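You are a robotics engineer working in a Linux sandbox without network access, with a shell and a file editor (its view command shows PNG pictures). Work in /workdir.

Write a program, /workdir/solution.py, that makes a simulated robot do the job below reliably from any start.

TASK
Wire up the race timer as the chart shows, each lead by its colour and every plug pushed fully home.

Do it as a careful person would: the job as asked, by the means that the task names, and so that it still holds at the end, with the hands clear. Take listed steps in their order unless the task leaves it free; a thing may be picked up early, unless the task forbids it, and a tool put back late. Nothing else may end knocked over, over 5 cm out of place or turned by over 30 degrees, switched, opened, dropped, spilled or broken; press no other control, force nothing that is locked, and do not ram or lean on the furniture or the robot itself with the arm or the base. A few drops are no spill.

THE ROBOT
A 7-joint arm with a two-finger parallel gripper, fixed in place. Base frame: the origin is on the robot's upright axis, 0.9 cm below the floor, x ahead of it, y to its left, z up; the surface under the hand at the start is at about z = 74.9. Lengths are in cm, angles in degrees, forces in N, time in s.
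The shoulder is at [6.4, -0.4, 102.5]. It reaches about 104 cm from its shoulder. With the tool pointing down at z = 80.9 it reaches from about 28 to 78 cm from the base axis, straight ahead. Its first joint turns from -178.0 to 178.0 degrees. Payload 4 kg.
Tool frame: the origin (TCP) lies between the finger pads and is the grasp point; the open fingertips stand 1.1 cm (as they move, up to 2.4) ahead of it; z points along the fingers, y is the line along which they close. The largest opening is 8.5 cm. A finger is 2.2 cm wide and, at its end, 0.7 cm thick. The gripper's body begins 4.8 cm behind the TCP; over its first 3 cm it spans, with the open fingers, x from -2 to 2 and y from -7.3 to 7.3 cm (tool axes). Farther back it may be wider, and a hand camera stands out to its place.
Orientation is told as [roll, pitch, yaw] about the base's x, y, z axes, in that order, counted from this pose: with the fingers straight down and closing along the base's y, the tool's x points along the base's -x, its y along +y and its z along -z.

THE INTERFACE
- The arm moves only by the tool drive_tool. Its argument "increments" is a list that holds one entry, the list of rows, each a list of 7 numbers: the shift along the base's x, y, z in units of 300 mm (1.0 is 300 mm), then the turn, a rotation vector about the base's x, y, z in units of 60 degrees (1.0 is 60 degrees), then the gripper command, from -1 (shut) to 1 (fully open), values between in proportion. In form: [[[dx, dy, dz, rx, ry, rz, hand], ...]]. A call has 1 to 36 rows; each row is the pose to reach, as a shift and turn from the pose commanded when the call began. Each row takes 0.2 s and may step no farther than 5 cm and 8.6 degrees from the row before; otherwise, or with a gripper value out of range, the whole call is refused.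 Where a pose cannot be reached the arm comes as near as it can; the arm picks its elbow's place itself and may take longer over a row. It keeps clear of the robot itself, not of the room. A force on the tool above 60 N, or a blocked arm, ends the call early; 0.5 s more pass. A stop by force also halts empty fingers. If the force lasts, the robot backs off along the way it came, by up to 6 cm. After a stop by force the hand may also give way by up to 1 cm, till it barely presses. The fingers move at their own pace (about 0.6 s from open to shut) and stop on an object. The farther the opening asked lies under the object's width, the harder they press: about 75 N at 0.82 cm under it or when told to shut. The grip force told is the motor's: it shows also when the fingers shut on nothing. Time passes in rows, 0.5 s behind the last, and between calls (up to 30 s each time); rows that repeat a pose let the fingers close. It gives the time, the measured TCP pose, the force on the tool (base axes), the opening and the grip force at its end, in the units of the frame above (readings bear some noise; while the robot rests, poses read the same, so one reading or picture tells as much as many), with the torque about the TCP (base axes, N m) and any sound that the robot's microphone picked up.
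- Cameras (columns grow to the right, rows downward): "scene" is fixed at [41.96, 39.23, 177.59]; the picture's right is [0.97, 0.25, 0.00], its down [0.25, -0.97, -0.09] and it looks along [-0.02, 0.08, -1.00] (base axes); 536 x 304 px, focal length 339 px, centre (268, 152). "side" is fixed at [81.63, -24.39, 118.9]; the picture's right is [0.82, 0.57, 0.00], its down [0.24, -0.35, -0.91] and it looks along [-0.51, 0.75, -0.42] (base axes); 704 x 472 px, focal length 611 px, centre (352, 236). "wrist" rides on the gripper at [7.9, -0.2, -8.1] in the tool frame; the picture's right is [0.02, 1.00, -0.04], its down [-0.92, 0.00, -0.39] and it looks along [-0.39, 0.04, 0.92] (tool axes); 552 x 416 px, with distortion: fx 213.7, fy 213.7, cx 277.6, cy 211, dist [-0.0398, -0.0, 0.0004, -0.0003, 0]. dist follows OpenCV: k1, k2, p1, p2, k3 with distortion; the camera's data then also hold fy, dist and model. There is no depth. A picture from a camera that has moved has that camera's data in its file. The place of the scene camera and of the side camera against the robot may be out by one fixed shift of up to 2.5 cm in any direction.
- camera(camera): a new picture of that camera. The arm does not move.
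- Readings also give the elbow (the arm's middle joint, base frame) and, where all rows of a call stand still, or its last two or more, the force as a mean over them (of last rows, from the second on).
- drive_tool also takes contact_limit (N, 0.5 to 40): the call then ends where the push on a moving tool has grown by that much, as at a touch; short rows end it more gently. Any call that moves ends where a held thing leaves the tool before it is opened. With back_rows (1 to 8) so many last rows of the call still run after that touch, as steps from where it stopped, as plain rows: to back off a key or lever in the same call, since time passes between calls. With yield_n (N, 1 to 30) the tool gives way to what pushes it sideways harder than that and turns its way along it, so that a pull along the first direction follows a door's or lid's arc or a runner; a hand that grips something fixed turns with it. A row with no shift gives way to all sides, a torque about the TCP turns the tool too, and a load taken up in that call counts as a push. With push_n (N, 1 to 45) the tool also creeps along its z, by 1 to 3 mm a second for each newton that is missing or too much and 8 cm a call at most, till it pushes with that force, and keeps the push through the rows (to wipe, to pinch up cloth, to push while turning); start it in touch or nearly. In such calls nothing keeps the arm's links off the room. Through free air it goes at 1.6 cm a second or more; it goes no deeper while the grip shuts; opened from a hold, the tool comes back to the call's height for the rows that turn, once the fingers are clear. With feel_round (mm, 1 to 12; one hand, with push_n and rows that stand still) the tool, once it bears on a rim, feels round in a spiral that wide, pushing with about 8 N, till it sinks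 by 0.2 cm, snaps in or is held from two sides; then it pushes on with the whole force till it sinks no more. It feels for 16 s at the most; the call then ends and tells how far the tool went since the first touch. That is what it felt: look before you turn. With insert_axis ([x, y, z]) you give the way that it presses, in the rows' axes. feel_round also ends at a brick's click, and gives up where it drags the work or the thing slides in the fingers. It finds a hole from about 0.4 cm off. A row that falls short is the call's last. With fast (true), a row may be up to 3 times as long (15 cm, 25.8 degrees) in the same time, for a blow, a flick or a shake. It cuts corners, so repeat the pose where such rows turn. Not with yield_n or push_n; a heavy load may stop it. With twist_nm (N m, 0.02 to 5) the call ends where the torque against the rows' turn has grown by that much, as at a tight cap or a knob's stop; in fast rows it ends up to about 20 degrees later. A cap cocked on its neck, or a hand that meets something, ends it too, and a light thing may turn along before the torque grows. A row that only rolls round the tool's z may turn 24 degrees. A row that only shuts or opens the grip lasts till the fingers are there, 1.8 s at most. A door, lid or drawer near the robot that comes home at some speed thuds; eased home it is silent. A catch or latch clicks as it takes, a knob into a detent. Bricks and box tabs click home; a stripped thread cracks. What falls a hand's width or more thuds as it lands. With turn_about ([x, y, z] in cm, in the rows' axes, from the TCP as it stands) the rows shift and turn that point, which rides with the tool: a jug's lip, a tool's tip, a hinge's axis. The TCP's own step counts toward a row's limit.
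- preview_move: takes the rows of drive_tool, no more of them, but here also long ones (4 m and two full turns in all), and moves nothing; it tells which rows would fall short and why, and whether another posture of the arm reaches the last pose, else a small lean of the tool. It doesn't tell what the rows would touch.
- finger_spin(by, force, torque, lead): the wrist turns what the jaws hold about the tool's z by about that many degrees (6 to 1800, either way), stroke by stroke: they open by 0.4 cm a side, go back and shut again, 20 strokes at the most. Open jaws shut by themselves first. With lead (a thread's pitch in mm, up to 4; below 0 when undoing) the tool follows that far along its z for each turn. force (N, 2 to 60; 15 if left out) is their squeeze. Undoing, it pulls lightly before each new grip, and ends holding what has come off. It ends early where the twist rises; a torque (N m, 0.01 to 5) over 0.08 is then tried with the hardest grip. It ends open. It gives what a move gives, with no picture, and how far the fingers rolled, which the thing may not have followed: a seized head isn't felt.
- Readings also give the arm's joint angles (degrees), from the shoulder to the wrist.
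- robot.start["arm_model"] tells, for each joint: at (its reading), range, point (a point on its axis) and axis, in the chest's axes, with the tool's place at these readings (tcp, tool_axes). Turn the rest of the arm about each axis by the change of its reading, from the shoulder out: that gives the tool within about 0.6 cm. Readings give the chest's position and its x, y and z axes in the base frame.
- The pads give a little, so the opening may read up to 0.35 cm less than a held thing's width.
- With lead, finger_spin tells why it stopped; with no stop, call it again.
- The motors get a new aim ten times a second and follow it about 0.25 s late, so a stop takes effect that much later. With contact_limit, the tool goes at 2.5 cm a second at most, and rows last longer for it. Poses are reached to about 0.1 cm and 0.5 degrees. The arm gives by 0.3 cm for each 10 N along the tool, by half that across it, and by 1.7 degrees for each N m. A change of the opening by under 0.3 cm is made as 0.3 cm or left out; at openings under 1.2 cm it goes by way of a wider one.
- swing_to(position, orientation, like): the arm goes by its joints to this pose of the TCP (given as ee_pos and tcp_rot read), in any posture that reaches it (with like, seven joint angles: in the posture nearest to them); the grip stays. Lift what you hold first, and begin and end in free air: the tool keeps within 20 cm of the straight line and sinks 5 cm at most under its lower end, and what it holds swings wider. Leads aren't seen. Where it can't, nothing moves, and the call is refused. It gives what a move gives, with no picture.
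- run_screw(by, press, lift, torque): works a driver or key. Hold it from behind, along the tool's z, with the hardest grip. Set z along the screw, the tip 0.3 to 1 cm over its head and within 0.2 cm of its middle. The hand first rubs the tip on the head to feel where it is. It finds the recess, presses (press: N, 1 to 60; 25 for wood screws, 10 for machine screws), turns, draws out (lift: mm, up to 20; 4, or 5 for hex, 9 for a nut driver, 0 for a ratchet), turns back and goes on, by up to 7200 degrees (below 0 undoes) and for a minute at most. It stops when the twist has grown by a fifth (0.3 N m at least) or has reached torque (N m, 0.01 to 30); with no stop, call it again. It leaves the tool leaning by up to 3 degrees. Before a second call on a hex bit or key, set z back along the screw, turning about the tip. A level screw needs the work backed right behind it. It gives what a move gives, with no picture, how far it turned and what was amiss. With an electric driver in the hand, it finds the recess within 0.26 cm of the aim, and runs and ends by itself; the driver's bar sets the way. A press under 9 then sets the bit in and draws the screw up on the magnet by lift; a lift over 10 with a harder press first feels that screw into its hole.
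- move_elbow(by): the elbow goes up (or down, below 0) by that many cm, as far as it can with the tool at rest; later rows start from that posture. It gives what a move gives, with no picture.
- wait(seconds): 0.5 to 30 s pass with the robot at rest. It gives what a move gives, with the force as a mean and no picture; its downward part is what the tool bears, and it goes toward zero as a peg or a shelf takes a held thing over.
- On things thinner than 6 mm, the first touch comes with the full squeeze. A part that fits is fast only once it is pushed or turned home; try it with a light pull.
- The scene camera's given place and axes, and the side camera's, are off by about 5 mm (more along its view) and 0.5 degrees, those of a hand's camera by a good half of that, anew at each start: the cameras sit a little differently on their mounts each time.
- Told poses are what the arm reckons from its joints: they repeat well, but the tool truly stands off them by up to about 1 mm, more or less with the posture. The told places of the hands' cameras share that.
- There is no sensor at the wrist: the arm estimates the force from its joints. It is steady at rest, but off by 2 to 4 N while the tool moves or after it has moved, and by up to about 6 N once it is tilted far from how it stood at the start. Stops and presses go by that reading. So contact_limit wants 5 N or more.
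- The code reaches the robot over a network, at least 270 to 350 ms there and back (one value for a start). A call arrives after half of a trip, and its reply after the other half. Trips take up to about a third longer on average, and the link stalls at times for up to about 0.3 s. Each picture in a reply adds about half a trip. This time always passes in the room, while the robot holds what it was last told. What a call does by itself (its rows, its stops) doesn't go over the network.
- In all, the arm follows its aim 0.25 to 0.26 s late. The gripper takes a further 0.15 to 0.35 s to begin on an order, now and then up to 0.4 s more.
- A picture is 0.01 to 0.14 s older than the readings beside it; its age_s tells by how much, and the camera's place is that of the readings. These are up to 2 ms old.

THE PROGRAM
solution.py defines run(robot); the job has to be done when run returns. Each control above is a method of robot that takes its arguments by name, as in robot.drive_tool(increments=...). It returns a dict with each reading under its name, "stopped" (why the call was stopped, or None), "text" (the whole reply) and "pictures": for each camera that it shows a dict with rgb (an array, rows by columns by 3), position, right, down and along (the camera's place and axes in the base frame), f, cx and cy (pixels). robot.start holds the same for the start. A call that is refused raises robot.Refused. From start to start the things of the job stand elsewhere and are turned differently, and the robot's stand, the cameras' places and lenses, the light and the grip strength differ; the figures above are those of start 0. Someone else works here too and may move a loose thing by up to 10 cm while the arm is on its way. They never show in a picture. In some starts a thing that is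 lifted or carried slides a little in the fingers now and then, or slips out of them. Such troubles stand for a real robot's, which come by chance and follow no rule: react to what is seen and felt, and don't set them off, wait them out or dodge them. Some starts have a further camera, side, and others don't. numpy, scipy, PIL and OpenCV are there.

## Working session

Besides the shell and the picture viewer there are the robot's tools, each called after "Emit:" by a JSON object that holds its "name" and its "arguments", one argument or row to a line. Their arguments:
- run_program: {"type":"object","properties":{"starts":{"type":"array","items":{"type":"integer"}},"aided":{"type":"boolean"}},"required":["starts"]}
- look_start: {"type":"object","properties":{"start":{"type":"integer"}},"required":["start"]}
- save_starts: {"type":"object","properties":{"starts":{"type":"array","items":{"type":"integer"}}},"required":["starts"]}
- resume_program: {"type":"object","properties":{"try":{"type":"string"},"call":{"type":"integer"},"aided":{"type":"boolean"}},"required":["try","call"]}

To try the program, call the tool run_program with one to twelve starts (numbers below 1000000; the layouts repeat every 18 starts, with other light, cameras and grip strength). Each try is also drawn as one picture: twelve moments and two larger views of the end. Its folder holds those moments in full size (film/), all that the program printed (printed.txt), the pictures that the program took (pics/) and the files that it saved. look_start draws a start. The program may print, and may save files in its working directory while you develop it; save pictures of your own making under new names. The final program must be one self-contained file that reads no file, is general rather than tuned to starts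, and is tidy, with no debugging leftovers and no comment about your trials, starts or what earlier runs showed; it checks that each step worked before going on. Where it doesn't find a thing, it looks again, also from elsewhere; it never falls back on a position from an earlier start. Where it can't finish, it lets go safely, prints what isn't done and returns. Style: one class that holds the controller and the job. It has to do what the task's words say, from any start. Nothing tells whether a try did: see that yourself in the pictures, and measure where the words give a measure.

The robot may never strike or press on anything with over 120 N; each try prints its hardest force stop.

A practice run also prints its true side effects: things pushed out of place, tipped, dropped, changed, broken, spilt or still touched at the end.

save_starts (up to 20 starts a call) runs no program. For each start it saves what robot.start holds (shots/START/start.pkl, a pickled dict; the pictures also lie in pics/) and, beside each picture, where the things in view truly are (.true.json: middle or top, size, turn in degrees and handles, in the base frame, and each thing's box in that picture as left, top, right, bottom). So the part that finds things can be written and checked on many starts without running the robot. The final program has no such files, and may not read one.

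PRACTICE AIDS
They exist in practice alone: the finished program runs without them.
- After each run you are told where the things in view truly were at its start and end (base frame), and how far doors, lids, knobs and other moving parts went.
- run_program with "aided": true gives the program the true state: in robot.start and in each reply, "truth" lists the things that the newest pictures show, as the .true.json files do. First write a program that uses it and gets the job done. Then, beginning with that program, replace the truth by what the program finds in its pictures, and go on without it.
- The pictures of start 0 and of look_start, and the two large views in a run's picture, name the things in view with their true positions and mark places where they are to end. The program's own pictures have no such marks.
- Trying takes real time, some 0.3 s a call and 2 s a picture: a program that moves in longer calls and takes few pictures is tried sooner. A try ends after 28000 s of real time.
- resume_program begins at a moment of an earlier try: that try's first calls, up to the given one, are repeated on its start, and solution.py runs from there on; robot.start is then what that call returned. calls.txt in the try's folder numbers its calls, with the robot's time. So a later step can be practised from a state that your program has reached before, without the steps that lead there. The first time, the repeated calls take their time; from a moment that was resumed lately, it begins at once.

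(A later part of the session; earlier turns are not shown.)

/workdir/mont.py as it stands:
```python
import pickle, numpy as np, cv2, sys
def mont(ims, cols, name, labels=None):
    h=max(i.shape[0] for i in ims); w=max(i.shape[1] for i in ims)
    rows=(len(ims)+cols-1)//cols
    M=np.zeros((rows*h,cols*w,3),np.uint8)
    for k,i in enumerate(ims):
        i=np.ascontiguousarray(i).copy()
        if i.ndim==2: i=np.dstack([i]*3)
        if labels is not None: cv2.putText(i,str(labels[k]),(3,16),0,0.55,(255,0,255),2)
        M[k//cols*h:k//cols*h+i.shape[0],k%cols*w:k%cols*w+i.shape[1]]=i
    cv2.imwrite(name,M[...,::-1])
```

```bash
cd /workdir && cat src/c_cam.py src/d_row.py
```

```text
    # ------------------------------------------------------------------ cameras

    def read_hand_camera(self):
        """Notes where the hand camera sits on the tool and which way each of its pixels looks."""
        self.mount_error = np.zeros(6)
        view = self.make_view(self.robot.start["pictures"]["wrist"])
        position, axes = self.measured_pose()
        self.lens_position = axes.T @ (view.position - position)
        height, width = view.rgb.shape[:2]
        pixels = np.stack(np.meshgrid(np.arange(width), np.arange(height)), -1).astype(float)
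        matrix = np.array([[view.focal[0], 0, view.centre[0]], [0, view.focal[1], view.centre[1]], [0, 0, 1]])
        flat = cv2.undistortPointsIter(pixels.reshape(-1, 1, 2), matrix, view.distortion, None, None, (3, 20, 1e-6))
        self.pixel_rays = self.unit(np.dstack([flat.reshape(height, width, 2), np.ones((height, width))]))

    def make_view(self, picture):
        axes = Rotation.from_matrix(np.array([picture["right"], picture["down"], picture["along"]], float).T).as_matrix()
        view = Record(rgb=np.asarray(picture["rgb"]), told=(np.array(picture["position"], float), axes),
                      focal=np.array([picture["f"], picture.get("fy", picture["f"])], float),
                      centre=np.array([picture["cx"], picture["cy"]]) - 0.5,
                      distortion=np.array(picture.get("dist", np.zeros(5)), float),
                      tool=self.measured_pose(), opening=float(self.reading["grip_width"]), layers=None)
        self.place_view(view, self.mount_error)
        return view

    @staticmethod
    def place_view(view, error):
        position, axes = view.told
        view.position = position + axes @ error[:3]
        view.axes = axes @ Rotation.from_rotvec(error[3:], degrees=True).as_matrix()

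    def photo(self):
        return self.make_view(self.listen(self.robot.camera(camera="wrist"))["pictures"]["wrist"])

    @staticmethod
    def project(view, points):
        """Pixels and depths of points; those behind the camera or far beside it come out off the picture."""
        local = (points - view.position) @ view.axes
        depth = np.maximum(local[..., 2], 1e-3)
        x, y = local[..., 0] / depth, local[..., 1] / depth
        square = np.minimum(x * x + y * y, 4.0)
        k1, k2, p1, p2, k3 = view.distortion
        gain = 1 + square * (k1 + square * (k2 + square * k3))
        pixels = np.stack([x * gain + 2 * p1 * x * y + p2 * (square + 2 * x * x),
                           y * gain + p1 * (square + 2 * y * y) + 2 * p2 * x * y], -1) * view.focal + view.centre
        return np.where((square < 4.0)[..., None], pixels, -99.0), depth

    @staticmethod
    def in_picture(view, pixels, border=0):
        size = np.array(view.rgb.shape[1::-1])
        return ((pixels >= border) & (pixels <= size - 1 - border)).all(-1)

    @staticmethod
    def sample(image, pixels):
        """The image's values at a two-dimensional array of pixels."""
        return cv2.remap(image, pixels.astype(np.float32), None, cv2.INTER_LINEAR, borderMode=cv2.BORDER_REPLICATE)

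    def look_at(self, target, distance, earlier=(), spread=1.0, wish=None, colour=None, slants=(0, 42)):
        """A list with a picture of a point from a free spot: from a new side, or with the tool near the wished axes."""
        count = 800
        uniform = self.random.uniform
        axes = (self.leaning(self.azimuth(target - self.shoulder) + uniform(-80, 80, count),
                             uniform(slants[0] / 2 - 15, slants[1] + 13, count)) @ self.turn(0, uniform(-25, 25, count)))
        sight = (self.turn(1, -8 + spread * uniform(-16, 16, count))
                 @ self.turn(0, spread * uniform(-30, 30, count)))[..., 2]
        ranges = distance * uniform(1.0, 1.5, count)
        position = target - self.apply(axes, self.lens_position + sight * ranges[:, None])
        joints = self.inverse_near(position, axes, np.array([0, 0, 0, 0, 0, 60, 0.0]))
        usable = self.joint_room(joints) > 4
        joints, axes, ranges, sight = joints[usable], axes[usable], ranges[usable], self.apply(axes, sight)[usable]
        if not usable.any():
            return []
        solid, soft = self.posture_gaps(joints, self.opening, self.keep_out())
        slant = np.degrees(np.arccos(-sight[:, 2]))
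        score = (-0.15 * np.abs(joints - self.joints()).max(-1) - 25 * (ranges / distance - 1)
                 - np.maximum(slant - slants[1], 0) - 3 * np.maximum(slants[0] - slant, 0) - 15 * np.maximum(3 - soft, 0))
        if wish is not None:
            score -= np.degrees(Rotation.from_matrix(axes @ wish.T).magnitude())
        elif earlier:
            before = self.unit(target - np.array([view.position for view in earlier]))
            score += np.minimum(np.degrees(np.arccos(np.clip(sight @ before.T, -1, 1))).min(-1), 42)
        if colour:
            score -= 60 * self.hidden_share(target, target - sight * ranges[:, None], colour)
        for best, tolerance in zip((k for k in np.argsort(-score) if solid[k] > 2.0), (0.8, 0.8, 1.5, 3, 6, 20)):
            if self.travel(joints[best], tolerance):
                return [self.photo()]
        return []

    def housing_hits(self, origins, rays, grown=0.0):
        """For each housing, how far along the rays it is met; infinite where it is missed."""
        start = (origins - self.row.origin) @ self.row.axes
        way = rays @ self.row.axes
        inverse = 1.0 / np.where(np.abs(way) < 1e-9, 1e-9, way)
        hits = []
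        for middle, half, _ in self.row.boxes:
            centre, slack = (middle - start) * inverse, (half + grown) * np.abs(inverse)
            enter, leave = (centre - slack).max(-1), (centre + slack).min(-1)
            hits.append(np.where((enter < leave) & (leave > 0), enter, np.inf))
        return hits

    def hidden_share(self, target, eyes, colour):
        """How much of a plug at the target is behind a housing, or in front of one of its colour, from each eye."""
        points = target + np.array(list(product((-1.5, 0, 1.5), (-1.5, 0, 1.5), (0.0,))))
        offsets = points - eyes[:, None]
        hits = self.housing_hits(eyes[:, None], self.unit(offsets))
        hidden = np.min(hits, 0) < np.linalg.norm(offsets, axis=-1)
        for hit, (_, _, paint) in zip(hits, self.row.boxes):
            if paint == colour:
                hidden |= np.isfinite(hit)
        return hidden.mean(-1)

    # ------------------------------------------------------------------ the units and the chart

    def ring_scores(self, view, middle, half_size, grain):
        """How much each point of a level square looks like a socket: a pale ring round a dark hole."""
        rim = int(1.4 / grain)
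        steps = np.arange(-int(half_size / grain) - rim, int(half_size / grain) + rim + 1) * grain
        points = middle + np.stack([*np.meshgrid(steps, steps), np.zeros((len(steps),) * 2)], -1)
        pixels, _ = self.project(view, points)
        patch = self.sample(np.sqrt(view.rgb.min(-1).astype(np.float32)), pixels)
        radius = np.hypot(*np.mgrid[-rim:rim + 1, -rim:rim + 1]) * grain
        ring = np.clip((RING_RADIUS - radius) / 0.2 + 0.5, 0, 1) * np.clip((radius - 0.33) / 0.2 + 0.5, 0, 1)
        scores = cv2.matchTemplate(patch - patch.mean(), ring.astype(np.float32), cv2.TM_CCOEFF_NORMED)
        inner = np.s_[rim:-rim, rim:-rim]
        contrast = (ndimage.maximum_filter(patch, 2 * rim) - ndimage.minimum_filter(patch, 2 * rim))[inner]
        return scores * (self.in_picture(view, pixels[inner], 6) & (contrast > 1.0)), points[inner]

    @staticmethod
    def socket_places(size):
        """Where the sockets lie along the row; the timer's own spread with its size."""
        return np.array([place * (size if len(name) == 1 else 1.0) for name, place in SOCKETS.items()])

    def match_row(self, view):
        """Looks for the pattern of eight sockets in one picture; gives how many fit, its middle, way and size."""
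        middle = np.array([*self.shoulder[:2], self.bench + HOUSING_HEIGHT])
        scores, points = self.ring_scores(view, middle, 90.0, 0.2)
        peaks = (scores == ndimage.maximum_filter(scores, 9)) & (scores > 0.45)
        order = np.argsort(-scores[peaks])[:40]
        rings, weights = points[peaks][order], scores[peaks][order]
        a, b = np.triu_indices(len(rings), 1)
        spans = np.linalg.norm(rings[b] - rings[a], axis=-1)
        best = Record(score=0.0, count=0)
        for size in np.arange(0.9, 1.07, 0.015):
            places = self.socket_places(size)
            for first, second in combinations(places, 2):
                pairs = np.flatnonzero((spans > 15) & (np.abs(spans / (second - first) - 0.98) < 0.08))
                if len(pairs) == 0:
                    continue
                ways = (rings[b[pairs]] - rings[a[pairs]]) / (second - first)
                spots = rings[a[pairs], None] + (places - first)[:, None] * ways[:, None]
                misses = np.linalg.norm(spots[:, :, None] - rings, axis=-1)
                fits = (weights * np.clip(1.5 - misses / 0.4, 0, 1)).max(-1)
                k = fits.sum(-1).argmax()
                if fits[k].sum() > best.score:
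                    middle = view.position + (spots[k].mean(0) - view.position) / np.linalg.norm(ways[k])
                    best = Record(score=fits[k].sum(), count=int((fits[k] > 0.25).sum()), middle=middle,
                                  way=self.unit(ways[k]), size=size)
        return best

    def set_row(self, middle, way, size):
        """The row's frame: x away from the robot, y along the row, its origin level with the sockets."""
        away = np.cross(way, UP)
        away *= np.sign(away @ (middle - self.shoulder))
        boxes = [(np.array([0.0, place, -HOUSING_HEIGHT * size]),
                  np.array([HOUSING_HALF_DEPTH, half, HOUSING_HEIGHT]) * size, paint) for place, half, paint in HOUSINGS]
        self.row = Record(origin=middle, axes=np.array([away, way, UP]).T, size=size, boxes=boxes,
                          away=away, way=way, heading=float(self.azimuth(away)))
        self.bench = middle[2] - HOUSING_HEIGHT * size
        self.sockets = {name: middle + way * place for name, place in zip(SOCKETS, self.socket_places(size))}

    def find_row(self):
        """Finds the row roughly: in the first pictures, or else by panning the hand camera high over the bench."""
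        def views():
            for name in ("scene", "wrist"):
                yield self.make_view(self.robot.start["pictures"][name])
            here = self.azimuth(self.aim_position - self.shoulder)
            for heading in sorted(range(-60, 91, 30), key=lambda heading: abs(heading - here)):
                position = self.shoulder + self.level(heading) * 36 + UP * 7
                if self.travel(self.inverse(position, self.leaning(heading, 18), 0.0, 1)):
                    yield self.photo()
                    yield self.make_view(self.robot.camera(camera="scene")["pictures"]["scene"])

        for view in views():
            match = self.match_row(view)
            if match.count < 6:
                continue
            across = np.cross(match.way, UP)
            spots = np.array([[match.middle + match.way * (end + a) + across * b
                               for a in (-2.2, 2.2) for b in (-1, 0, 1)] for end in (SOCKETS["START"], SOCKETS["GOAL"])])
            paint = np.median(self.sample(view.rgb, self.project(view, spots)[0]), 1) + 1.0
            greenness = paint[:, 1] / paint[:, 0]
            self.set_row(match.middle, match.way * np.sign(greenness[0] - greenness[1]), match.size)
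            yield

    def find_ring(self, view, guess, reach):
        """The pixel of the socket near the guessed point, or None."""
        scores, points = self.ring_scores(view, guess, reach, 0.05)
        i, j = np.unravel_index(scores.argmax(), scores.shape)
        if scores[i, j] < 0.68 or min(i, j) == 0 or max(i, j) == len(scores) - 1:
            return None
        shift = [(low - high) / (2 * (low + high - 2 * peak) - 1e-9)
                 for low, peak, high in (scores[i, j - 1:j + 2], scores[i - 1:i + 2, j])]
        pixel = self.project(view, points[i, j] + np.array([*shift, 0.0]) * 0.05)[0]
        return pixel if self.in_picture(view, pixel, 14) else None

    def adjust_row(self, views, reach):
        """Fits the row and the hand camera's mounting to the sockets in the pictures; tells whether they agree."""
        sightings = [(view, index, pixel) for view in views for index, point in enumerate(self.sockets.values())
                     for pixel in [self.find_ring(view, point, reach)] if pixel is not None]
        if len(sightings) < 6:
            return False
        start = np.r_[self.row.origin, self.azimuth(self.row.way), self.row.size, self.mount_error]

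        def misses(x):
            for view in views:
                self.place_view(view, x[5:])
            points = x[:3] + np.outer(self.socket_places(x[4]), self.level(x[3]))
            errors = [self.project(view, points[index])[0] - pixel for view, index, pixel in sightings]
            return np.r_[np.ravel(errors) / 0.4, x[5:8] / 0.2, x[8:] / 0.3, (x[2] - start[2]) / 2.0]

        fit = least_squares(misses, start, loss="soft_l1", f_scale=1.5, x_scale="jac")
        self.set_row(fit.x[:3], self.level(fit.x[3]), fit.x[4])
        self.mount_error = fit.x[5:]
        return np.median(np.abs(misses(fit.x)[:-7])) < 2.0 and len(sightings) >= 2 * len(views)

    def chart_pose(self, guesses):
        """Origin (middle of the lower edge) and axes of the board for rows of: away, along, turn."""
        origin = self.row.origin + guesses[..., :2] @ self.row.axes.T[:2]
        origin[..., 2] = self.bench
        return origin, self.turn(2, self.row.heading - 90 + guesses[..., 2]) @ self.turn(0, CHART_SLOPE)

    def read_chart(self, view):
        """Finds the chart by its four coloured lines and reads which colour joins which sockets."""
        tints, brightness = self.tints(view)
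        gaps = np.dstack([ndimage.distance_transform_edt(tint < 0.25 * brightness + 4) for tint in tints.values()])
        heights = [line[0] for line in CHART_LINES]
        on = np.array([(x, y, 0.0) for y in heights for x in np.linspace(-7.7, 6.9, 8)])
        off = np.array([(x, y + rise, 0.0) for y in heights for x, rise in ((-9.5, 0), (8.7, 0), (-4, -1.8), (4, -1.8))])

        def gaps_at(guesses, points):
            origin, axes = self.chart_pose(guesses)
            pixels, depth = self.project(view, origin[:, None] + points @ np.swapaxes(axes, 1, 2) * guesses[:, 3:, None])
            found = self.sample(gaps, pixels) * (depth / view.focal[0])[..., None]
            return np.where(self.in_picture(view, pixels)[..., None], np.minimum(found, 3.0), 3.0)

        def judge(guesses):
            lines = gaps_at(guesses, on).reshape(len(guesses), 4, -1, 4).mean(2)
            stray = np.maximum(0.6 - gaps_at(guesses, off).min(-1), 0).mean(-1)
            return lines.min(2).mean(1) + lines.min(1).mean(1) + 2 * stray, lines

        guesses = np.array(list(product(np.arange(12, 46, 1.5), np.arange(-30, 31, 2.5), range(-35, 36, 7), [1.0])))
        for width in (1.0, 0.7, 0.5, 0.3, 0.2, 0.1):
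            leaders = guesses[np.argsort(judge(guesses)[0])[:20]]
            guesses = np.repeat(leaders, 60, 0) + self.random.normal(size=(1200, 4)) * [1.0, 1.5, 4.0, 0.02] * width
            guesses = np.vstack([leaders, guesses])
            guesses[:, 3] = np.clip(guesses[:, 3], 0.9, 1.1)
        costs, lines = judge(guesses)
        best = costs.argmin()
        colours = [list(HUES)[k] for k in lines[best].argmin(1)]
        if costs[best] > 0.5 or len(set(colours)) < 4:
            return False
        origin, axes = self.chart_pose(guesses[best])
        self.chart = Record(origin=origin, axes=axes, half_width=CHART_HALF_WIDTH * guesses[best, 3])
        self.wiring = {colour: line[1:] for colour, line in zip(colours, CHART_LINES)}
        return True

    def find_chart(self):
        for aside, tilt, height in ((0, 55, 32), (20, 50, 32), (-20, 50, 32), (0, 42, 40)):
            heading = self.azimuth(self.row.origin + self.row.away * 30 - self.shoulder)
            position = self.shoulder + self.level(heading + aside) * 47
            position[2] = self.bench + height
            joints = self.inverse_near(position, self.leaning(heading - aside, tilt), np.zeros(7))
            if self.travel(joints) and self.read_chart(self.photo()):
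                return True
        return False

    def survey(self):
        """Finds the sockets and the chart, and calibrates the hand camera on the sockets."""
        for _ in self.find_row():
            views = self.look_at(self.row.origin, 40, spread=0.2, wish=self.leaning(self.row.heading, 12))
            match = self.match_row(views[0]) if views else None
            if match and match.count >= 5:
                self.set_row(match.middle, match.way * np.sign(match.way @ self.row.way), match.size)
                break
        else:
            return False
        if not self.find_chart():
            return False
        for along, turned, tilt in ((20, 55, 5), (22, -20, 40), (14, -65, 10), (-20, -55, 5), (-22, 20, 40), (-14, 65, 10)):
            target = self.row.origin + self.row.way * along
            wish = self.leaning(self.azimuth(target - self.shoulder) + turned, tilt)
            views += self.look_at(target, 21, spread=0.3, wish=wish)
            self.adjust_row(views, 1.5)
        return self.adjust_row(views, 0.5)
```

```bash
cd /workdir && cat src/e_leads.py src/z_tail.py; sed -n 270,305p runs/014_start56/dev.txt | cut -c1-260; cat runs/016*/printed.txt | cut -c1-220
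```

```text
    # ------------------------------------------------------------------ seeing the leads

    def tints(self, view):
        """For each lead colour, how strongly every pixel shows it with the bench taken as grey; and the brightness."""
        spots = np.array(list(product(np.arange(6.0, 18), np.arange(-36.0, 37, 2), [-HOUSING_HEIGHT])))
        pixels = self.project(view, self.row.origin + spots @ self.row.axes.T)[0]
        pixels = pixels[self.in_picture(view, pixels)]
        samples = self.sample(view.rgb, pixels[None])[0].astype(float) if len(pixels) else np.zeros((0, 3))
        samples = samples[(samples.min(-1) > 60) & (samples.max(-1) < 250)]
        if len(samples) > 100:
            self.grey = np.median(samples / samples.mean(-1, keepdims=True), 0)
        rgb = cv2.GaussianBlur(view.rgb.astype(np.float32), (0, 0), 0.6) / self.grey.astype(np.float32)
        a, b = rgb[..., 0] - (rgb[..., 1] + rgb[..., 2]) / 2, (rgb[..., 1] - rgb[..., 2]) * 0.866
        hue, chroma = np.degrees(np.arctan2(b, a)), np.hypot(a, b)
        return {colour: chroma * ((hue - low) % 360 < high - low) for colour, (low, high) in HUES.items()}, rgb.max(-1)

    def layer(self, view, colour):
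        """What a picture of the hand camera tells of one lead, pixel by pixel."""
        if view.layers is None:
            view.layers = self.make_layers(view)
        return view.layers[colour]

    def make_layers(self, view):
        rays = self.pixel_rays @ view.axes.T
        housings = self.housing_hits(view.position, rays, 0.3)
        eye, ways = (view.position - self.chart.origin) @ self.chart.axes, rays @ self.chart.axes
        on_chart = eye + ways * (eye[2] / np.maximum(-ways[..., 2:], 1e-6))
        lines = (np.abs(on_chart[..., 0]) < 11) & (np.abs(on_chart[..., 1] - 17) < 11)
        eye, ways = (view.position - self.row.origin) @ self.row.axes, rays @ self.row.axes
        landing = (eye + ways * ((view.position[2] - self.bench) / np.maximum(-ways[..., 2:], 1e-6)))[..., :2]
        room = ((landing < BENCH_FROM) | (landing > BENCH_TO)).any(-1) & np.isinf(np.min(housings, 0))
        on_top = eye + ways * (eye[2] / np.maximum(-ways[..., 2:], 1e-6))
        rings = np.hypot(on_top[..., :1], on_top[..., 1:2] - self.socket_places(self.row.size)).min(-1) < RING_RADIUS - 0.2
        eye, ways = (view.position - view.tool[0]) @ view.tool[1], rays @ view.tool[1]
        to_fingers = (eye[0] - FINGER_HALF_WIDTH) / np.maximum(-ways[..., 0], 1e-6)
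        aside, ahead = np.abs(eye[1] + ways[..., 1] * to_fingers), eye[2] + ways[..., 2] * to_fingers
        fingers = (ahead < FINGER_TIP + 0.3) & (aside < view.opening / 2 + 1.7 + 2.5 * np.maximum(-ahead, 0))
        clear = np.min(housings + [np.where(fingers, to_fingers, 999.0)], 0).astype(np.float32)

        tints, brightness = self.tints(view)
        faint = {colour: tint > (0.27 if colour in WARM else 0.13) * brightness + 4 for colour, tint in tints.items()}
        painted = {paint: np.isfinite(hit) & ~rings for hit, (_, _, paint) in zip(housings, self.row.boxes)}
        doubt = {colour: lines | painted.get(colour, False) | (room & (colour in WARM)) for colour in HUES}
        layers = {}
        for colour, tint in tints.items():
            cover = np.minimum((tint - 2) / (0.42 * brightness + 2), tint / (0.85 * ndimage.maximum_filter(tint, 5) + 1))
            vivid = ndimage.binary_opening(tint > (0.42 if colour in WARM else 0.26) * brightness + 3, np.ones((2, 2)))
            cover = np.clip(2 * cover - 0.5, 0, 1) * ndimage.binary_dilation(vivid, iterations=2)
            others = np.any([faint[name] & ~doubt[name] for name in HUES if name != colour], 0)
            known = ~(ndimage.binary_dilation(faint[colour] & doubt[colour]) | (others & (cover < 0.5)))
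            layers[colour] = Record(cover=cover, known=known, clear=clear, faint=faint[colour] & known)
        return layers

    def votes(self, points, views, colour, radius):
        """In how many pictures a ball of this radius about each point has the colour, and in how many it has not."""
        hits, misses = np.zeros(len(points), int), np.zeros(len(points), int)
        for view in views:
            layer = self.layer(view, colour)
            chosen = np.flatnonzero(misses < 2)
            pixels, depth = self.project(view, points[chosen])
            inside = self.in_picture(view, pixels, 2) & (depth < 48)
            chosen, scale = chosen[inside], depth[inside] / view.focal[0]
            at = tuple(np.rint(pixels[inside].T[::-1]).astype(int))
            in_sight = layer.clear[at] > np.linalg.norm(points[chosen] - view.position, axis=-1)
            if radius > CORD_RADIUS:
                thickness = ndimage.distance_transform_edt((layer.cover > 0.5) & layer.known)[at] * scale
                sure = (thickness > radius) & (thickness < 3 * radius)
                maybe = ndimage.distance_transform_edt(layer.faint | ~layer.known)[at] * scale > radius / 2
            else:
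                sure = ndimage.distance_transform_edt(~layer.faint)[at] * scale < 0.1
                maybe = sure | ~layer.known[at]
            hits[chosen] += sure & in_sight
            misses[chosen] += ~maybe & in_sight
        return hits, misses

    def free_space(self, middle, reach, grain):
        """A grid of the points over the bench, within reach of a point, where a lead could be."""
        steps = np.arange(-reach, reach + grain, grain)
        heights = np.arange(0.3, 19.0, grain) + self.bench - middle[2]
        points = middle + np.stack(np.meshgrid(steps, steps, heights), -1).reshape(-1, 3)
        points = points[np.linalg.norm(points - middle, axis=-1) < reach]
        return points[(self.chart_gap(points) > -1.0) & ((points - self.row.origin) @ self.row.away > BENCH_FROM[0])]

    def trace_leads(self, views, middle, reach):
        """Brings the points of all cords near a place up to date."""
        grid = self.free_space(middle, reach, 0.45)
        for colour, old in self.lead_points.items():
            hits, misses = self.votes(grid, views, colour, 0.0)
            new = grid[(hits >= np.where(grid[:, 2] < self.bench + 1.0, 2, 3)) & (misses == 0)]
            points = np.vstack([new, old[self.votes(old, views, colour, 0.0)[1] == 0]])
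            self.lead_points[colour] = points[np.unique(np.rint(points / 0.45), axis=0, return_index=True)[1]]

    def cutout(self, view, colour, middle, grain):
        """The lead's cover round a point, as if the camera looked straight at it, on a grid in cm."""
        layer = self.layer(view, colour)
        distance = np.linalg.norm(middle - view.position)
        sight = (middle - view.position) / distance
        right = self.unit(np.cross(view.axes[:, 1], sight))
        axes = np.array([right, np.cross(sight, right), sight]).T
        steps = np.arange(-3.4, 3.41, grain)
        grid = np.stack(np.meshgrid(steps, steps), -1)
        pixels = self.project(view, middle + grid @ axes.T[:2])[0]
        cover = self.sample(layer.cover, pixels)
        usable = (self.in_picture(view, pixels) & (self.sample(layer.known.astype(np.float32), pixels) > 0.9)
                  & ((self.sample(layer.clear, pixels) > distance) | (cover > 0.9))
                  & (np.linalg.norm(grid, axis=-1) < 3.45))
        return Record(eye=view.position, axes=axes, distance=distance, grid=grid[usable], cover=cover[usable],
                      blur=max(1.5 * grain, 1.5 * distance / view.focal[0]), weight=grain * min(1.0, 16 / distance))

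    def outline(self, cutout, colour, position, axes):
        """How far each point of a cutout lies outside a plug with this pose; many poses may be given at once."""
        half = BODY_HALF * self.row.size
        pin_length, pin_radius = np.array(PINS[colour]) * self.row.size
        marks = [-half[2] - 0.1, -half[2] - SLEEVE_LENGTH, -half[2] - SLEEVE_LENGTH - 0.5,
                 half[2] + 0.1, half[2] + pin_length - pin_radius]
        points = np.vstack([np.array(list(product((-1, 1), repeat=3))) * (half - BODY_ROUNDING), np.outer(marks, UP)])
        local = (position[..., None, :] + points @ np.swapaxes(axes, -1, -2) - cutout.eye) @ cutout.axes
        scale = cutout.distance / local[..., 2:]
        flat = local[..., :2] * scale

        def rod(first, last, first_radius, last_radius):
            start, span = flat[..., first, None, :], (flat[..., last, :] - flat[..., first, :])[..., None, :]
            share = np.clip(((cutout.grid - start) * span).sum(-1) / ((span * span).sum(-1) + 1e-9), 0, 1)
            radius = first_radius * scale[..., first, :] * (1 - share) + last_radius * scale[..., last, :] * share
            return np.linalg.norm(cutout.grid - start - share[..., None] * span, axis=-1) - radius

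        ends = np.array([(a, a + step) for step in (1, 2, 4) for a in range(8) if not a & step])
        normals = self.unit(flat[..., ends[:, 0], ::-1] - flat[..., ends[:, 1], ::-1]) * [1, -1]
        normals = np.swapaxes(np.concatenate([normals, -normals], -2), -1, -2)
        body = (cutout.grid @ normals - (flat[..., :8, :] @ normals).max(-2, keepdims=True)).max(-1) - BODY_ROUNDING
        outside = np.minimum(body, np.minimum(rod(8, 9, *SLEEVE_RADII), rod(9, 10, CORD_RADIUS, CORD_RADIUS)))
        facing = (axes[..., 2] * (cutout.eye - position)).sum(-1, keepdims=True) > half[2]
        return np.maximum(outside, np.where(facing, -rod(11, 12, pin_radius, pin_radius), -9.0))

    def mismatch(self, cutouts, colour, position, axes, reach=np.inf):
        """The cover that a plug would give less what is seen; colour farther than reach from it doesn't count."""
        parts = []
        for cutout in cutouts:
            outside = self.outline(cutout, colour, position, axes)
            expected = np.clip(0.5 - outside / cutout.blur, 0, 1)
            parts.append((expected - cutout.cover) * np.clip(1 - outside / reach, 0, 1) * cutout.weight)
        return np.concatenate(parts, -1)

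    def flaw(self, cutouts, colour, position, axes):
        """How badly a plug's pose fits: the colour that is lacking on it or found beside it, as a share of its area."""
        wrong, area = 0.1, 1e-6
        for cutout in cutouts:
            outside = self.outline(cutout, colour, position, axes)
            expected = np.clip(0.5 - outside / cutout.blur, 0, 1)
            wrong += np.abs(expected - cutout.cover)[outside < 0.5].sum() * cutout.weight ** 2
            area += expected.sum() * cutout.weight ** 2
        return wrong / area

    def fit_plug(self, views, colour, position, axes, grain=0.1, flat=False):
        """Refines a plug's pose on several pictures; one that lies flat can only shift and turn on the bench."""
        cutouts = [self.cutout(view, colour, position, grain) for view in views]
        freedom = np.array([1, 1, 0, 0, 0, 1]) if flat else np.ones(6)

        def pose(x):
            return position + (x * freedom)[:3], Rotation.from_rotvec((x * freedom)[3:]).as_matrix() @ axes

        fit = least_squares(lambda x: np.r_[self.mismatch(cutouts, colour, *pose(x)), x * 0.03], np.zeros(6),
                            max_nfev=15, ftol=1e-3)
        position, axes = pose(fit.x)
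        return Record(colour=colour, position=position, axes=axes, flat=flat, cord=0.0,
                      flaw=self.flaw(cutouts, colour, position, axes))

    def plug_at(self, views, colour, position):
        """The plug that fits best near a point, whichever way it is turned."""
        index = np.arange(150)
        ways = self.turn(2, index * 137.508) @ self.turn(1, np.degrees(np.arccos(1 - (2 * index + 1) / len(index))))
        turns = np.concatenate([ways, ways @ self.turn(2, 45.0)])
        cutouts = [self.cutout(view, colour, position, 0.3) for view in views]
        costs = (self.mismatch(cutouts, colour, position[None], turns) ** 2).sum(-1)
        plugs = []
        for _ in range(3):
            axes = turns[costs.argmin()]
            costs[turns[:, :, 2] @ axes[:, 2] > 0.7] = np.inf
            plugs.append(self.fit_plug(views, colour, position, axes, 0.2))
        best = min(plugs, key=lambda plug: plug.flaw)
        changes = (np.eye(3), self.turn(2, 30.0), self.turn(2, -30.0), self.turn(0, 180.0))
        best = min((self.fit_plug(views, colour, best.position, best.axes @ change) for change in changes),
                   key=lambda plug: plug.flaw)
        rise = best.position[2] - self.bench - BODY_HALF[0] * self.row.size
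        if rise < 0.45 and abs(best.axes[2, 2]) < 0.35:
            axes = self.turn(2, self.azimuth(best.axes[:, 2])) @ self.turn(1, 90.0)
            lying = self.fit_plug(views, colour, best.position - UP * rise, axes, flat=True)
            if lying.flaw < best.flaw + (0.07 if abs(best.axes[2, 2]) < 0.05 else 0.04):
                return lying
        return best

    def find_plugs(self, views, colour, middle, reach):
        """The loose plugs of one colour that the pictures show within reach of a point."""
        grid = self.free_space(middle, reach, 0.45)
        hits, misses = self.votes(grid, views, colour, 0.5)
        likely = (hits >= 2) & (misses <= (hits >= 4))
        points, weights = grid[likely], (hits - 2 * misses)[likely] ** 2.0
        weights *= self.housing_gap(points) > 0.3
        plugs, taken = [], [self.seat_of(name) for name in self.seated]
        for seat in taken:
            weights *= np.linalg.norm(points - seat, axis=-1) > 2.0
        near = cKDTree(points).query_ball_point(points, 0.8)
        for _ in range(5):
            if not weights.any():
                break
            cluster = max(near, key=lambda members: weights[members].sum())
            centre = np.average(points[cluster], 0, weights[cluster])
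            weights *= np.linalg.norm(points - centre, axis=-1) > 2.0
            plug = self.plug_at(views, colour, centre)
            if plug.flaw < 0.33 and all(np.linalg.norm(plug.position - other) > 1.3 for other in taken):
                plugs.append(plug)
                taken.append(plug.position)
        return sorted(plugs, key=lambda plug: plug.flaw)

    def vacant(self, name, views):
        """Whether the pictures show that no plug of its colour stands in a socket."""
        column = self.sockets[name] + np.outer((0.7, 1.6, 2.5), UP)
        return (self.votes(column, views, self.seated[name], 0.0)[1] >= 2).any()

    def rise_of(self, name, views):
        """How far the pictures show a plug standing above its seat."""
        colour, seat = self.seated[name], self.seat_of(name)
        rise, turned = np.array(list(product(np.arange(-0.3, 1.3, 0.05), range(0, 90, 10)))).T
        cutouts = [self.cutout(view, colour, seat, 0.1) for view in views]
        axes = self.turn(2, turned) @ TOOL_DOWN
        return rise[(self.mismatch(cutouts, colour, seat + np.outer(rise, UP), axes, reach=0.7) ** 2).sum(-1).argmin()]

    def dragging(self, views):
        """Whether a lead hangs on the hand: it then covers the same pixels beside the fingers in every picture."""
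        sight = views[0].axes.T @ views[0].tool[1] @ self.unit(-self.lens_position)
        near = self.pixel_rays @ sight > 0.9
        return any((np.all([self.layer(view, colour).faint for view in views], 0) & near).sum() > 250 for colour in HUES)

    def fit_held(self, view, grip):
        """Measures how the plug sits between the jaws, as hold and slant; its distance from the lens doesn't show."""
        position, axes = view.tool
        layer = self.layer(view, grip.colour)
        layer.clear = np.full_like(layer.clear, 999.0)
        layer.cover = np.maximum(layer.cover, ndimage.binary_erosion(layer.faint))
        layer.known = layer.known & ((view.rgb.max(-1) > 45) | (layer.cover > 0.7))
        expected, sight = np.r_[grip.hold, grip.slant], self.unit(grip.hold - self.lens_position)

        def pose(x):
            return position + x[..., :3] @ axes.T, axes @ self.turn(1, -x[..., 3])

        def misfit(x, cutouts):
            return np.concatenate([self.mismatch(cutouts, grip.colour, *pose(x), reach=0.7),
                                   (x - expected) * [0.15, 0.5, 0.15, 0.01],
                                   3 * (x[..., :3] - grip.hold) @ sight[:, None]], -1)

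        coarse, fine = ([self.cutout(view, grip.colour, pose(expected)[0], grain)] for grain in (0.15, 0.06))
        guesses = np.array([expected + np.r_[np.cross(sight, [0, 1, 0]) * shift, turned]
                            for shift in np.arange(-1.5, 1.6, 0.15) for turned in range(-30, 31, 5)])
        guess = guesses[(misfit(guesses, coarse) ** 2).sum(-1).argmin()]
        fit = min((least_squares(misfit, x, x_scale=[1, 1, 1, 30], max_nfev=20, ftol=1e-4, args=[fine])
                   for x in (expected, guess)), key=lambda fit: fit.cost)
        return fit.x[:3], fit.x[3], self.flaw(fine, grip.colour, *pose(fit.x))


def run(robot):
    RaceTimerJob(robot).run()
  #207 swing t 468.4 [27.95, 49.8, 83.98] F [3.3, 0.3, 0.5] g 1.45 q [66, 33, 0, 112, 2, 10, -13] dq 0  
  #208 swing t 470.1 [26.99, 47.42, 83.77] F [0.9, 0.7, 0.8] g 1.45 q [67, 31, 1, 121, 8, -2, -7] dq 1  
CARRY True
  #209 photo 45
HELD photo 45 [-0.16  0.    1.82] 30.0 -> [-0.03  0.06  1.92] 29 flaw 0.25 true [-0.02  0.01  1.98] tilt 3
  #210 drive t 472.0 [27.01, 47.28, 83.61] F [1.2, 0.5, 1.4] g 1.45 q [67, 31, 1, 121, 8, -3, -7]   
  #211 drive t 473.0 [26.94, 47.25, 83.09] F [1.0, -0.3, 1.6] g 1.45 q [65, 32, 0, 122, 8, -4, -7]   
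  #212 drive t 474.0 [26.95, 47.26, 82.59] F [1.7, -0.1, 1.0] g 1.45 q [65, 33, 0, 122, 8, -5, -7]   
  #213 drive t 475.0 [26.96, 47.28, 82.28] F [1.4, -1.4, 4.4] g 1.39 q [66, 33, 0, 122, 8, -6, -7]   
  #214 drive t 476.1 [26.96, 47.27, 82.28] F [-0.2, -5.2, 13.4] g 1.39 q [66, 33, 0, 122, 8, -6, -7]   
  #215 drive t 477.1 [26.95, 47.25, 82.27] F [-0.1, -5.3, 16.5] g 1.39 q [66, 33, 0, 123, 8, -7, -7]   
  #216 drive t 478.1 [26.95, 47.23, 82.27] F [-0.5, -4.1, 17.5] g 1.39 q [66, 33, 0, 123, 8, -7, -7]   
PRESS 15 False tool-home [-0.02 -0.04  0.77] room 1.41
  #217 drive t 479.1 [26.93, 47.21, 82.24] F [1.9, -0.1, 2.7] g 1.39 q [66, 33, 0, 122, 8, -6, -7]   
  #218 drive t 496.5 [26.97, 47.05, 81.92] F [-0.9, 1.5, 8.6] g 1.39 q [62, 34, -3, 122, 10, -7, -5]  {'push_n': 12, 'feel_round': 7} {'the tool went since the first touch': [0.04, -0.16, -0.31]}
  #219 drive t 497.5 [26.96, 47.03, 81.9] F [-2.5, -1.6, 17.5] g 1.39 q [62, 34, -3, 123, 10, -7, -5]   
  #220 drive t 498.5 [26.93, 47.06, 81.54] F [-3.0, -1.7, 20.4] g 1.39 q [62, 34, -3, 123, 9, -8, -5]   {'heard': 'snap'}
  #221 drive t 499.6 [26.92, 47.06, 81.49] F [-2.8, -1.3, 21.9] g 1.39 q [63, 35, -2, 123, 9, -8, -5]   
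PRESS 44 True tool-home [-0.05 -0.21 -0.01] room 0.62
  #222 drive t 500.6 [26.94, 47.08, 81.49] F [-2.5, 2.0, 11.5] g 1.39 q [62, 35, -3, 123, 10, -8, -5]   
INSERT True
  #223 drive t 502.9 [26.94, 47.08, 81.49] F [-1.0, 1.3, 2.6] g 2.75 q [62, 34, -3, 123, 9, -7, -5]   
  #224 drive t 505.5 [26.48, 45.47, 84.34] F [4.3, 12.2, -3.8] g 2.75 q [62, 29, -4, 125, 9, -4, -5]  {'contact_limit': 15} 
  #225 photo 46
AFTER A true body bottom - ring [-0.05 -0.12  0.08] 5
A True t 505.5 call 225
  #226 swing t 507.9 [26.81, 44.89, 86.69] F [0.6, -1.0, 1.4] g 2.75 q [63, 25, -2, 125, 8, -1, -6] dq 22  {'stopped': 'the force on the tool passed its limit at 75 N (the readings are from after the stop)', 'stops so far': '1, the hardest at 75 N'}
  #227 swing t 509.1 [26.48, 45.42, 84.36] F [-0.4, -1.1, 0.9] g 2.81 q [62, 29, -3, 125, 9, -4, -5] dq 1  {'stops so far': '1, the hardest at 75 N'}
TRAVEL failed [ 62.2  29.1  -2.9 124.6   8.9  -3.8  -5.1] [ 85.99  54.64   0.    40.59  22.34  86.38 -75.19]
  #228 swing t 511.3 [24.95, 41.74, 91.3] F [0.7, 0.5, 0.4] g 2.75 q [62, 16, -2, 127, -10, 7, 14] dq 1  {'stops so far': '1, the hardest at 75 N'}
  #229 swing t 515.0 [24.1, 58.84, 98.08] F [2.0, -0.7, 0.5] g 2.75 q [75, 31, -1, 81, 7, 47, -38] dq 1  {'stops so far': '1, the hardest at 75 N'}
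  #230 swing t 518.6 [22.77, 65.97, 109.44] F [1.1, 0.1, -1.6] g 2.75 q [88, 45, 2, 36, 25, 87, -91] dq 2  {'stops so far': '1, the hardest at 75 N'}
  #231 swing t 520.1 [22.78, 65.93, 95.38] F [1.1, 1.6, -1.2] g 2.75 q [88, 57, 3, 37, 24, 86, -91] dq 3  {'stops so far': '1, the hardest at 75 N'}
  #232 photo 47
  #233 swing t 523.5 [28.91, 59.34, 96.74] F [-0.3, -1.2, 0.6] g 2.75 q [89, 41, 2, 78, 49, 60, -107] dq 1  {'stops so far': '1, the hardest at 75 N'}
  #234 swing t 526.3 [22.99, 47.2, 91.84] F [0.8, -0.4, 0.8] g 2.75 q [89, 24, 0, 120, 76, 33, -125] dq 0  {'stops so far': '1, the hardest at 75 N'}
A aim [ 0.   0.  -0.5] pos [-0.   -0.01 -0.31] rot [-0.04 -0.5   0.1 ] F [-1.47  0.32  3.7 ] T [ 0.09 -0.95  0.22] False (array([ 2.1 , -0.03, -1.01]), 0, np.float64(180.0))
A aim [ 0.  0. -1.] pos [ 0.03  0.   -0.39] rot [ 0.02 -0.8   0.1 ] F [-4.14 -0.22 10.2 ] T [-0.01 -1.01  0.23] False 
A aim [-0.08 -0.   -1.27] pos [ 0.05  0.02 -0.38] rot [-0.02 -0.5  -0.2 ] F [-3.99  0.46 14.1 ] T [ 0.07 -1.13  0.13] False 
A aim [-0.16  0.   -1.41] pos [ 0.06  0.01 -0.37] rot [ 0.06  0.   -0.01] F [-2.96  1.46 16.3 ] T [ 0.04 -1.21  0.07] False (array([ 2.1 , -0.03, -1.11]), 0, np.float64(180.0))
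end aim [-0.16  0.   -1.41] pos [ 0.06  0.01 -0.37] rot [ 0.06  0.   -0.01] F [-2.96  1.46 16.3 ] T [ 0.04 -1.21  0.07] False (array([ 2.1 , -0.03, -1.11]), 0, np.float64(180.0))
ease aim [ 0.06  0.01 -0.47] pos [ 0.03  0.   -0.4 ] rot [ 0.12 -0.3  -0.01] F [-1.71  1.09  2.5 ] T [ 0.03 -1.02  0.06] False (array([ 2.1 , -0.03, -1.11]), 0, np.float64(180.0))
feel aim [-0.3   0.19 -0.74] pos [-0.3   0.19 -0.74] rot [-1.85 -4.91 -1.21] F [-0.4  0.5  2.1] T [ 0.16 -0.76  0.09] False (array([ 1.83,  0.13, -1.21]), 5, np.float64(179.0))
A aim [-0.3   0.19 -1.24] pos [-0.09  0.05 -0.59] rot [-0.17 -1.1   0.12] F [-2.03 -0.38  9.8 ] T [ 0.06 -0.98 -0.11] False (array([ 2.  , -0.01, -1.21]), 1, np.float64(180.0))
A aim [-0.34  0.18 -1.74] pos [-0.08  0.04 -0.63] rot [ 0.2  -0.8  -0.22] F [-2.32 -0.31 17.9 ] T [ 0.1  -1.17 -0.09] False 
A aim [-0.38  0.17 -2.24] pos [-0.07  0.01 -0.73] rot [ 0.08 -0.3   0.09] F [-1.34 -0.53 23.4 ] T [ 0.19 -1.17  0.06] False 
A aim [-0.41  0.16 -2.74] pos [-0.07  0.05 -0.77] rot [-0.41 -0.41  0.14] F [-4.35  0.23 30.9 ] T [ 0.16 -1.19  0.11] False (array([ 2.  , -0.01, -1.41]), 1, np.float64(180.0))
A aim [-0.5   0.17 -3.24] pos [-0.05  0.03 -1.17] rot [ 0.08 -0.4   0.09] F [-3.17 -0.44 31.5 ] T [ 0.12 -1.27  0.13] True 
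A aim [-0.56  0.16 -3.74] pos [-0.05  0.03 -1.17] rot [ 0.1  -0.4   0.09] F [-6.27  0.34 39.4 ] T [ 0.02 -1.4   0.13] True 
A aim [-0.69  0.17 -4.01] pos [-0.06  0.04 -1.17] rot [ 0.04 -0.4  -0.2 ] F [-5.63 -0.   44.  ] T [ 0.33 -1.25  0.26] True (array([ 2.  , -0.01, -1.81]), 0, np.float64(180.0))
A aim [-0.8   0.17 -4.13] pos [-0.05  0.04 -1.17] rot [ 0.04 -0.4  -0.1 ] F [-1.53  0.95 43.3 ] T [ 0.28 -1.41 -0.03] True 
A aim [-0.83  0.18 -4.26] pos [-0.05  0.03 -1.17] rot [ 0.04 -0.4  -0.  ] F [-2.18  0.78 43.1 ] T [ 0.21 -1.59  0.12] True 
A aim [-0.87  0.2  -4.39] pos [-0.05  0.03 -1.17] rot [ 0.  -0.4  0. ] F [-3.33  1.14 42.9 ] T [ 0.37 -1.72  0.15] True (array([ 2.  , -0.01, -1.81]), 0, np.float64(180.0))
A aim [-0.94  0.22 -4.54] pos [-0.05  0.03 -1.17] rot [-0.02 -0.4   0.  ] F [-1.78  1.21 43.1 ] T [ 0.37 -1.6   0.12] True 
A aim [-0.98  0.25 -4.67] pos [-0.05  0.04 -1.17] rot [-0.04 -0.4  -0.1 ] F [-0.86  0.29 42.8 ] T [ 0.36 -1.65  0.14] True 
A aim [-0.99  0.25 -4.82] pos [-0.05  0.04 -1.17] rot [-0.06 -0.3  -0.09] F [-1.53  0.95 42.1 ] T [ 0.31 -1.83  0.02] True (array([ 2.  , -0.01, -1.81]), 0, np.float64(180.0))
A aim [-0.04  0.03 -1.17] pos [-0.04  0.03 -1.17] rot [ 0.  -0.2  0.1] F [-2.32  0.61  2.1 ] T [ 0.1  -0.82  0.06] True 
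end aim [-0.04  0.03 -1.17] pos [-0.04  0.03 -1.17] rot [ 0.  -0.2  0.1] F [-2.32  0.61  2.1 ] T [ 0.1  -0.82  0.06] True (array([ 2.  , -0.01, -1.81]), 0, np.float64(180.0))
ease aim [-0.04  0.03 -1.27] pos [-0.05  0.03 -1.17] rot [ 0.  -0.3  0.1] F [-3.52  0.77  2.9 ] T [ 0.12 -0.77  0.12] True (array([ 2.  , -0.01, -1.81]), 0, np.float64(180.0))
```

```bash
cd /workdir && cat ld.py | head -30; python3 ld.py runs/014_start56 44,45,46,47; sed -n 240,272p runs/014_start56/dev.txt | cut -c1-230; sed -n 305,330p runs/014_start56/dev.txt | cut -c1-200
```

```text
from core import *
from mont import mont
import sys,glob
def load(d):
    D=pickle.load(open(d+'/log.pkl','rb'))
    j=RaceTimerJob(Record(start=D['start'],Refused=Exception)); vars(j).update(D['state']); j.set_row(j.row.origin,j.row.way,j.row.size)
    V=[]
    for k,l in enumerate(D['log']):
        v=Record(**l['view']); v.tag=l['tag']; v.truth=l['truth']; v.n=l['n']; v.index=k; v.layers=None; j.place_view(v,j.mount_error); V.append(v)
    return j,V
if __name__=='__main__':
    j,V=load(sys.argv[1]); 
    if len(sys.argv)>2: V=eval('V[%s]'%sys.argv[2]) if ':' in sys.argv[2] else [V[int(k)] for k in sys.argv[2].split(',')]
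    mont([v.rgb for v in V],3 if len(V)<=9 else 4,'v/a.png',['%d %s'%(v.index,v.tag) for v in V])
RUNS=sorted(glob.glob('runs/00[78]_*'),key=lambda d:int(d.split('start')[1]))
def true_plugs(j,V):
    out=[]
    for v in V:
        for t in v.truth or []:
            if 'plug' in t['name'] and all(np.linalg.norm(np.array(t['centre'])-o.raw)>1 for o in out):
                c=t['name'].split()[0]; a=j.level(t['yaw']-90.); ti=np.radians(t['tilt']); d=a*np.sin(ti)-UP*np.cos(ti)
                y=np.cross(UP,a)
                out.append(Record(colour=c,raw=np.array(t['centre']),position=np.array(t['centre'])-d*(PINS[c][0]-0.9)/2*j.row.size,axes=np.array([np.cross(y,d),y,d]).T,size=t['size'],tilt=t['tilt']))
    return out
def show_layer(j,v,c,plugs=()):
    L=j.layer(v,c); im=(v.rgb*0.6).astype(np.uint8)
    im[~L.known]=(90,0,90); im[L.clear<500]//=2; im[L.faint]=(0,160,160); 
    a=(L.cover*L.known)[...,None]; im=(im*(1-a)+255*a).astype(np.uint8)
    for p in plugs: draw(j,v,im,p)
    return im
  #184 swing t 413.2 [21.55, 65.24, 106.03] F [2.1, -1.4, -1.5] g 2.81 q [84, 52, 3, 24, 13, 98, -84] dq 3  
  #185 swing t 414.8 [21.51, 64.5, 92.13] F [3.0, 1.5, 1.3] g 2.81 q [83, 64, -1, 24, 16, 98, -85] dq 1  
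  #186 photo 39
  #187 swing t 418.2 [24.61, 60.92, 99.16] F [1.0, -0.5, -0.3] g 2.81 q [88, 40, 1, 68, 33, 66, -86] dq 2  
  #188 swing t 421.1 [19.08, 50.81, 100.53] F [1.9, -1.5, -0.2] g 2.81 q [91, 15, 0, 111, 51, 34, -87] dq 1  
  #189 swing t 423.9 [19.1, 50.78, 90.46] F [0.5, -1.8, 1.8] g 2.81 q [90, 26, -1, 119, 82, 27, -123] dq 1  
  #190 photo 40
  #191 swing t 428.4 [24.04, 43.9, 89.57] F [1.0, 0.3, -0.2] g 2.81 q [51, 23, 0, 131, 75, -26, -63] dq 1  
  #192 photo 41
LOCATE yellow views 39..41 t 428.4 
     yellow [ 6.   21.93 -2.48] az147 tilt63 flat=0 flaw 0.17 err [-0.07  0.04  0.14] truetilt 61
  #193 swing t 434.5 [47.29, 44.09, 85.52] F [-0.1, 0.0, 0.1] g 2.81 q [52, 38, -1, 97, 28, 24, -34] dq 1  
  #194 swing t 438.1 [32.37, 51.72, 84.92] F [2.1, -0.5, -0.2] g 2.81 q [52, 53, -2, 63, -18, 73, -6] dq 2  
  #195 photo 42
  #196 swing t 441.9 [33.47, 60.4, 102.59] F [2.5, 0.3, -1.7] g 2.81 q [70, 53, 0, 28, 10, 96, 40] dq 0  
  #197 swing t 443.5 [33.02, 59.12, 88.79] F [1.8, -0.4, -0.3] g 2.81 q [70, 65, 0, 27, 10, 97, 40] dq 1  
  #198 photo 43
INSPECT yellow [ 6.03 22.01 -2.44] az144 tilt65 flat=0 flaw 0.30 err [-0.09  0.12  0.19] truetilt 61
PLAN A socket A cost 15.4/22.8 slant 30 hold [-0.16  0.    1.82] open 2.8 toolz [-0.44  0.37 -0.82] -> at [-0.   15.03  3.82] head 35 legs 4
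CHOSEN A 
  #199 swing t 452.8 [32.32, 56.75, 90.49] F [2.9, 0.0, 0.8] g 2.81 q [50, 66, -2, 30, -29, 101, -54] dq 2  
  #200 swing t 454.5 [32.31, 56.66, 80.44] F [2.8, 1.3, -1.2] g 2.81 q [50, 72, -2, 37, -28, 91, -48] dq 2  
  #201 photo 44
STILL True photo 44  0.30 err [-0.09  0.12  0.19] truetilt 61
  #202 drive t 458.4 [29.94, 57.09, 77.18] F [4.1, 0.0, 0.2] g 2.81 q [52, 72, 0, 43, -30, 85, -46]  {'contact_limit': 9} 
  #203 drive t 459.8 [29.96, 57.04, 77.3] F [4.4, 0.0, 1.5] g 1.45 q [52, 72, 0, 43, -30, 85, -46]   
TAKE True
  #204 drive t 461.4 [30.02, 57.02, 80.24] F [4.0, 0.4, -0.6] g 1.45 q [52, 69, 0, 43, -30, 87, -47]   
  #205 swing t 464.4 [31.1, 54.32, 83.61] F [1.6, 0.5, -0.8] g 1.45 q [60, 45, 0, 80, -14, 48, -29] dq 0  
  #206 swing t 466.6 [29.84, 51.99, 84.34] F [2.1, 2.2, -0.3] g 1.45 q [65, 37, 0, 100, -4, 24, -19] dq 0  
  #207 swing t 468.4 [27.95, 49.8, 83.98] F [3.3, 0.3, 0.5] g 1.45 q [66, 33, 0, 112, 2, 10, -13] dq 0  
  #208 swing t 470.1 [26.99, 47.42, 83.77] F [0.9, 0.7, 0.8] g 1.45 q [67, 31, 1, 121, 8, -2, -7] dq 1  
CARRY True
  #234 swing t 526.3 [22.99, 47.2, 91.84] F [0.8, -0.4, 0.8] g 2.75 q [89, 24, 0, 120, 76, 33, -125] dq 0  {'stops so far': '1, the hardest at 75 N'}
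  #235 photo 48
  #236 swing t 531.4 [35.79, 44.3, 98.57] F [1.2, -0.2, -0.8] g 2.75 q [68, 26, 0, 89, 27, 57, -56] dq 1  {'stops so far': '1, the hardest at 75 N'}
  #237 swing t 535.9 [35.78, 50.68, 113.43] F [1.8, -1.9, 0.0] g 2.75 q [46, 29, -4, 58, -20, 81, 14] dq 4  {'stops so far': '1, the hardest at 75 N'}
  #238 swing t 538.4 [35.79, 50.66, 93.43] F [2.3, 0.5, -0.2] g 2.75 q [47, 35, -2, 85, -28, 51, 30] dq 2  {'stops so far': '1, the hardest at 75 N'}
  #239 photo 49
LOCATE green views 47..49 t 538.4 
     green [20.64 37.49 -3.25] az124 tilt90 flat=1 flaw 0.18 err [ 0.03  0.07 -0.01] truetilt 90 
     green [ 9.48 10.07 -3.25] az130 tilt90 flat=1 flaw 0.20 err [ 0.06  0.05 -0.01] truetilt 90
  #240 swing t 547.0 [28.32, 72.12, 83.89] F [-0.9, -0.9, 2.1] g 2.75 q [77, 63, 1, 43, 8, 60, -14] dq 1  {'stops so far': '1, the hardest at 75 N'}
  #241 photo 50
INSPECT green [20.61 37.48 -3.25] az125 tilt90 flat=1 flaw 0.15 err [ 0.01  0.03 -0.01] truetilt 90
PLAN START socket START cost 14.8/23.4 slant 83 hold [-0.2  -0.    2.72] open 2.1 toolz [ 0.26  0.33 -0.91] -> at [ 4.6  39.36  5.76] head 40 legs 5
  #242 swing t 552.8 [40.64, 40.12, 92.38] F [2.9, 2.3, 0.0] g 2.75 q [35, 45, -2, 68, -21, 82, 7] dq 2  {'stops so far': '1, the hardest at 75 N'}
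  #243 swing t 554.3 [40.66, 40.24, 82.34] F [1.2, 1.0, 0.0] g 2.75 q [36, 52, 0, 73, -24, 70, 14] dq 0  {'stops so far': '1, the hardest at 75 N'}
  #244 photo 51
INSPECT green [ 9.44 10.1  -3.25] az130 tilt90 flat=1 flaw 0.17 err [ 0.01  0.06 -0.01] truetilt 90
PLAN B socket B cost 1.2/13.0 slant 72 hold [-0.13 -0.    2.25] open 2.8 toolz [-0.2   0.24 -0.95] -> at [-0.    9.85  5.76] head -20 legs 6
CHOSEN B 
  #245 swing t 562.2 [39.87, 48.14, 80.94] F [1.8, -1.2, -1.3] g 2.75 q [47, 56, 1, 64, -18, 69, -57] dq 1  {'stops so far': '1, the hardest at 75 N'}
  #246 photo 52
STILL True photo 52  0.17 err [ 0.01  0.06 -0.01] truetilt 90
  #247 drive t 565.9 [38.72, 48.51, 77.12] F [3.0, 2.0, 0.4] g 2.75 q [48, 58, 0, 66, -19, 64, -57]  {'contact_limit': 9} {'stops so far': '1, the hardest at 75 N'}
  #248 drive t 567.3 [38.74, 48.51, 77.16] F [3.1, 1.8, 0.5] g 1.39 q [48, 58, 0, 66, -19, 64, -57]   {'stops so far': '1, the hardest at 75 N'}
TAKE True
  #249 drive t 568.9 [38.77, 48.57, 80.16] F [1.4, 0.7, -1.8] g 1.39 q [48, 56, 1, 66, -18, 67, -58]   {'stops so far': '1, the hardest at 75 N'}
```

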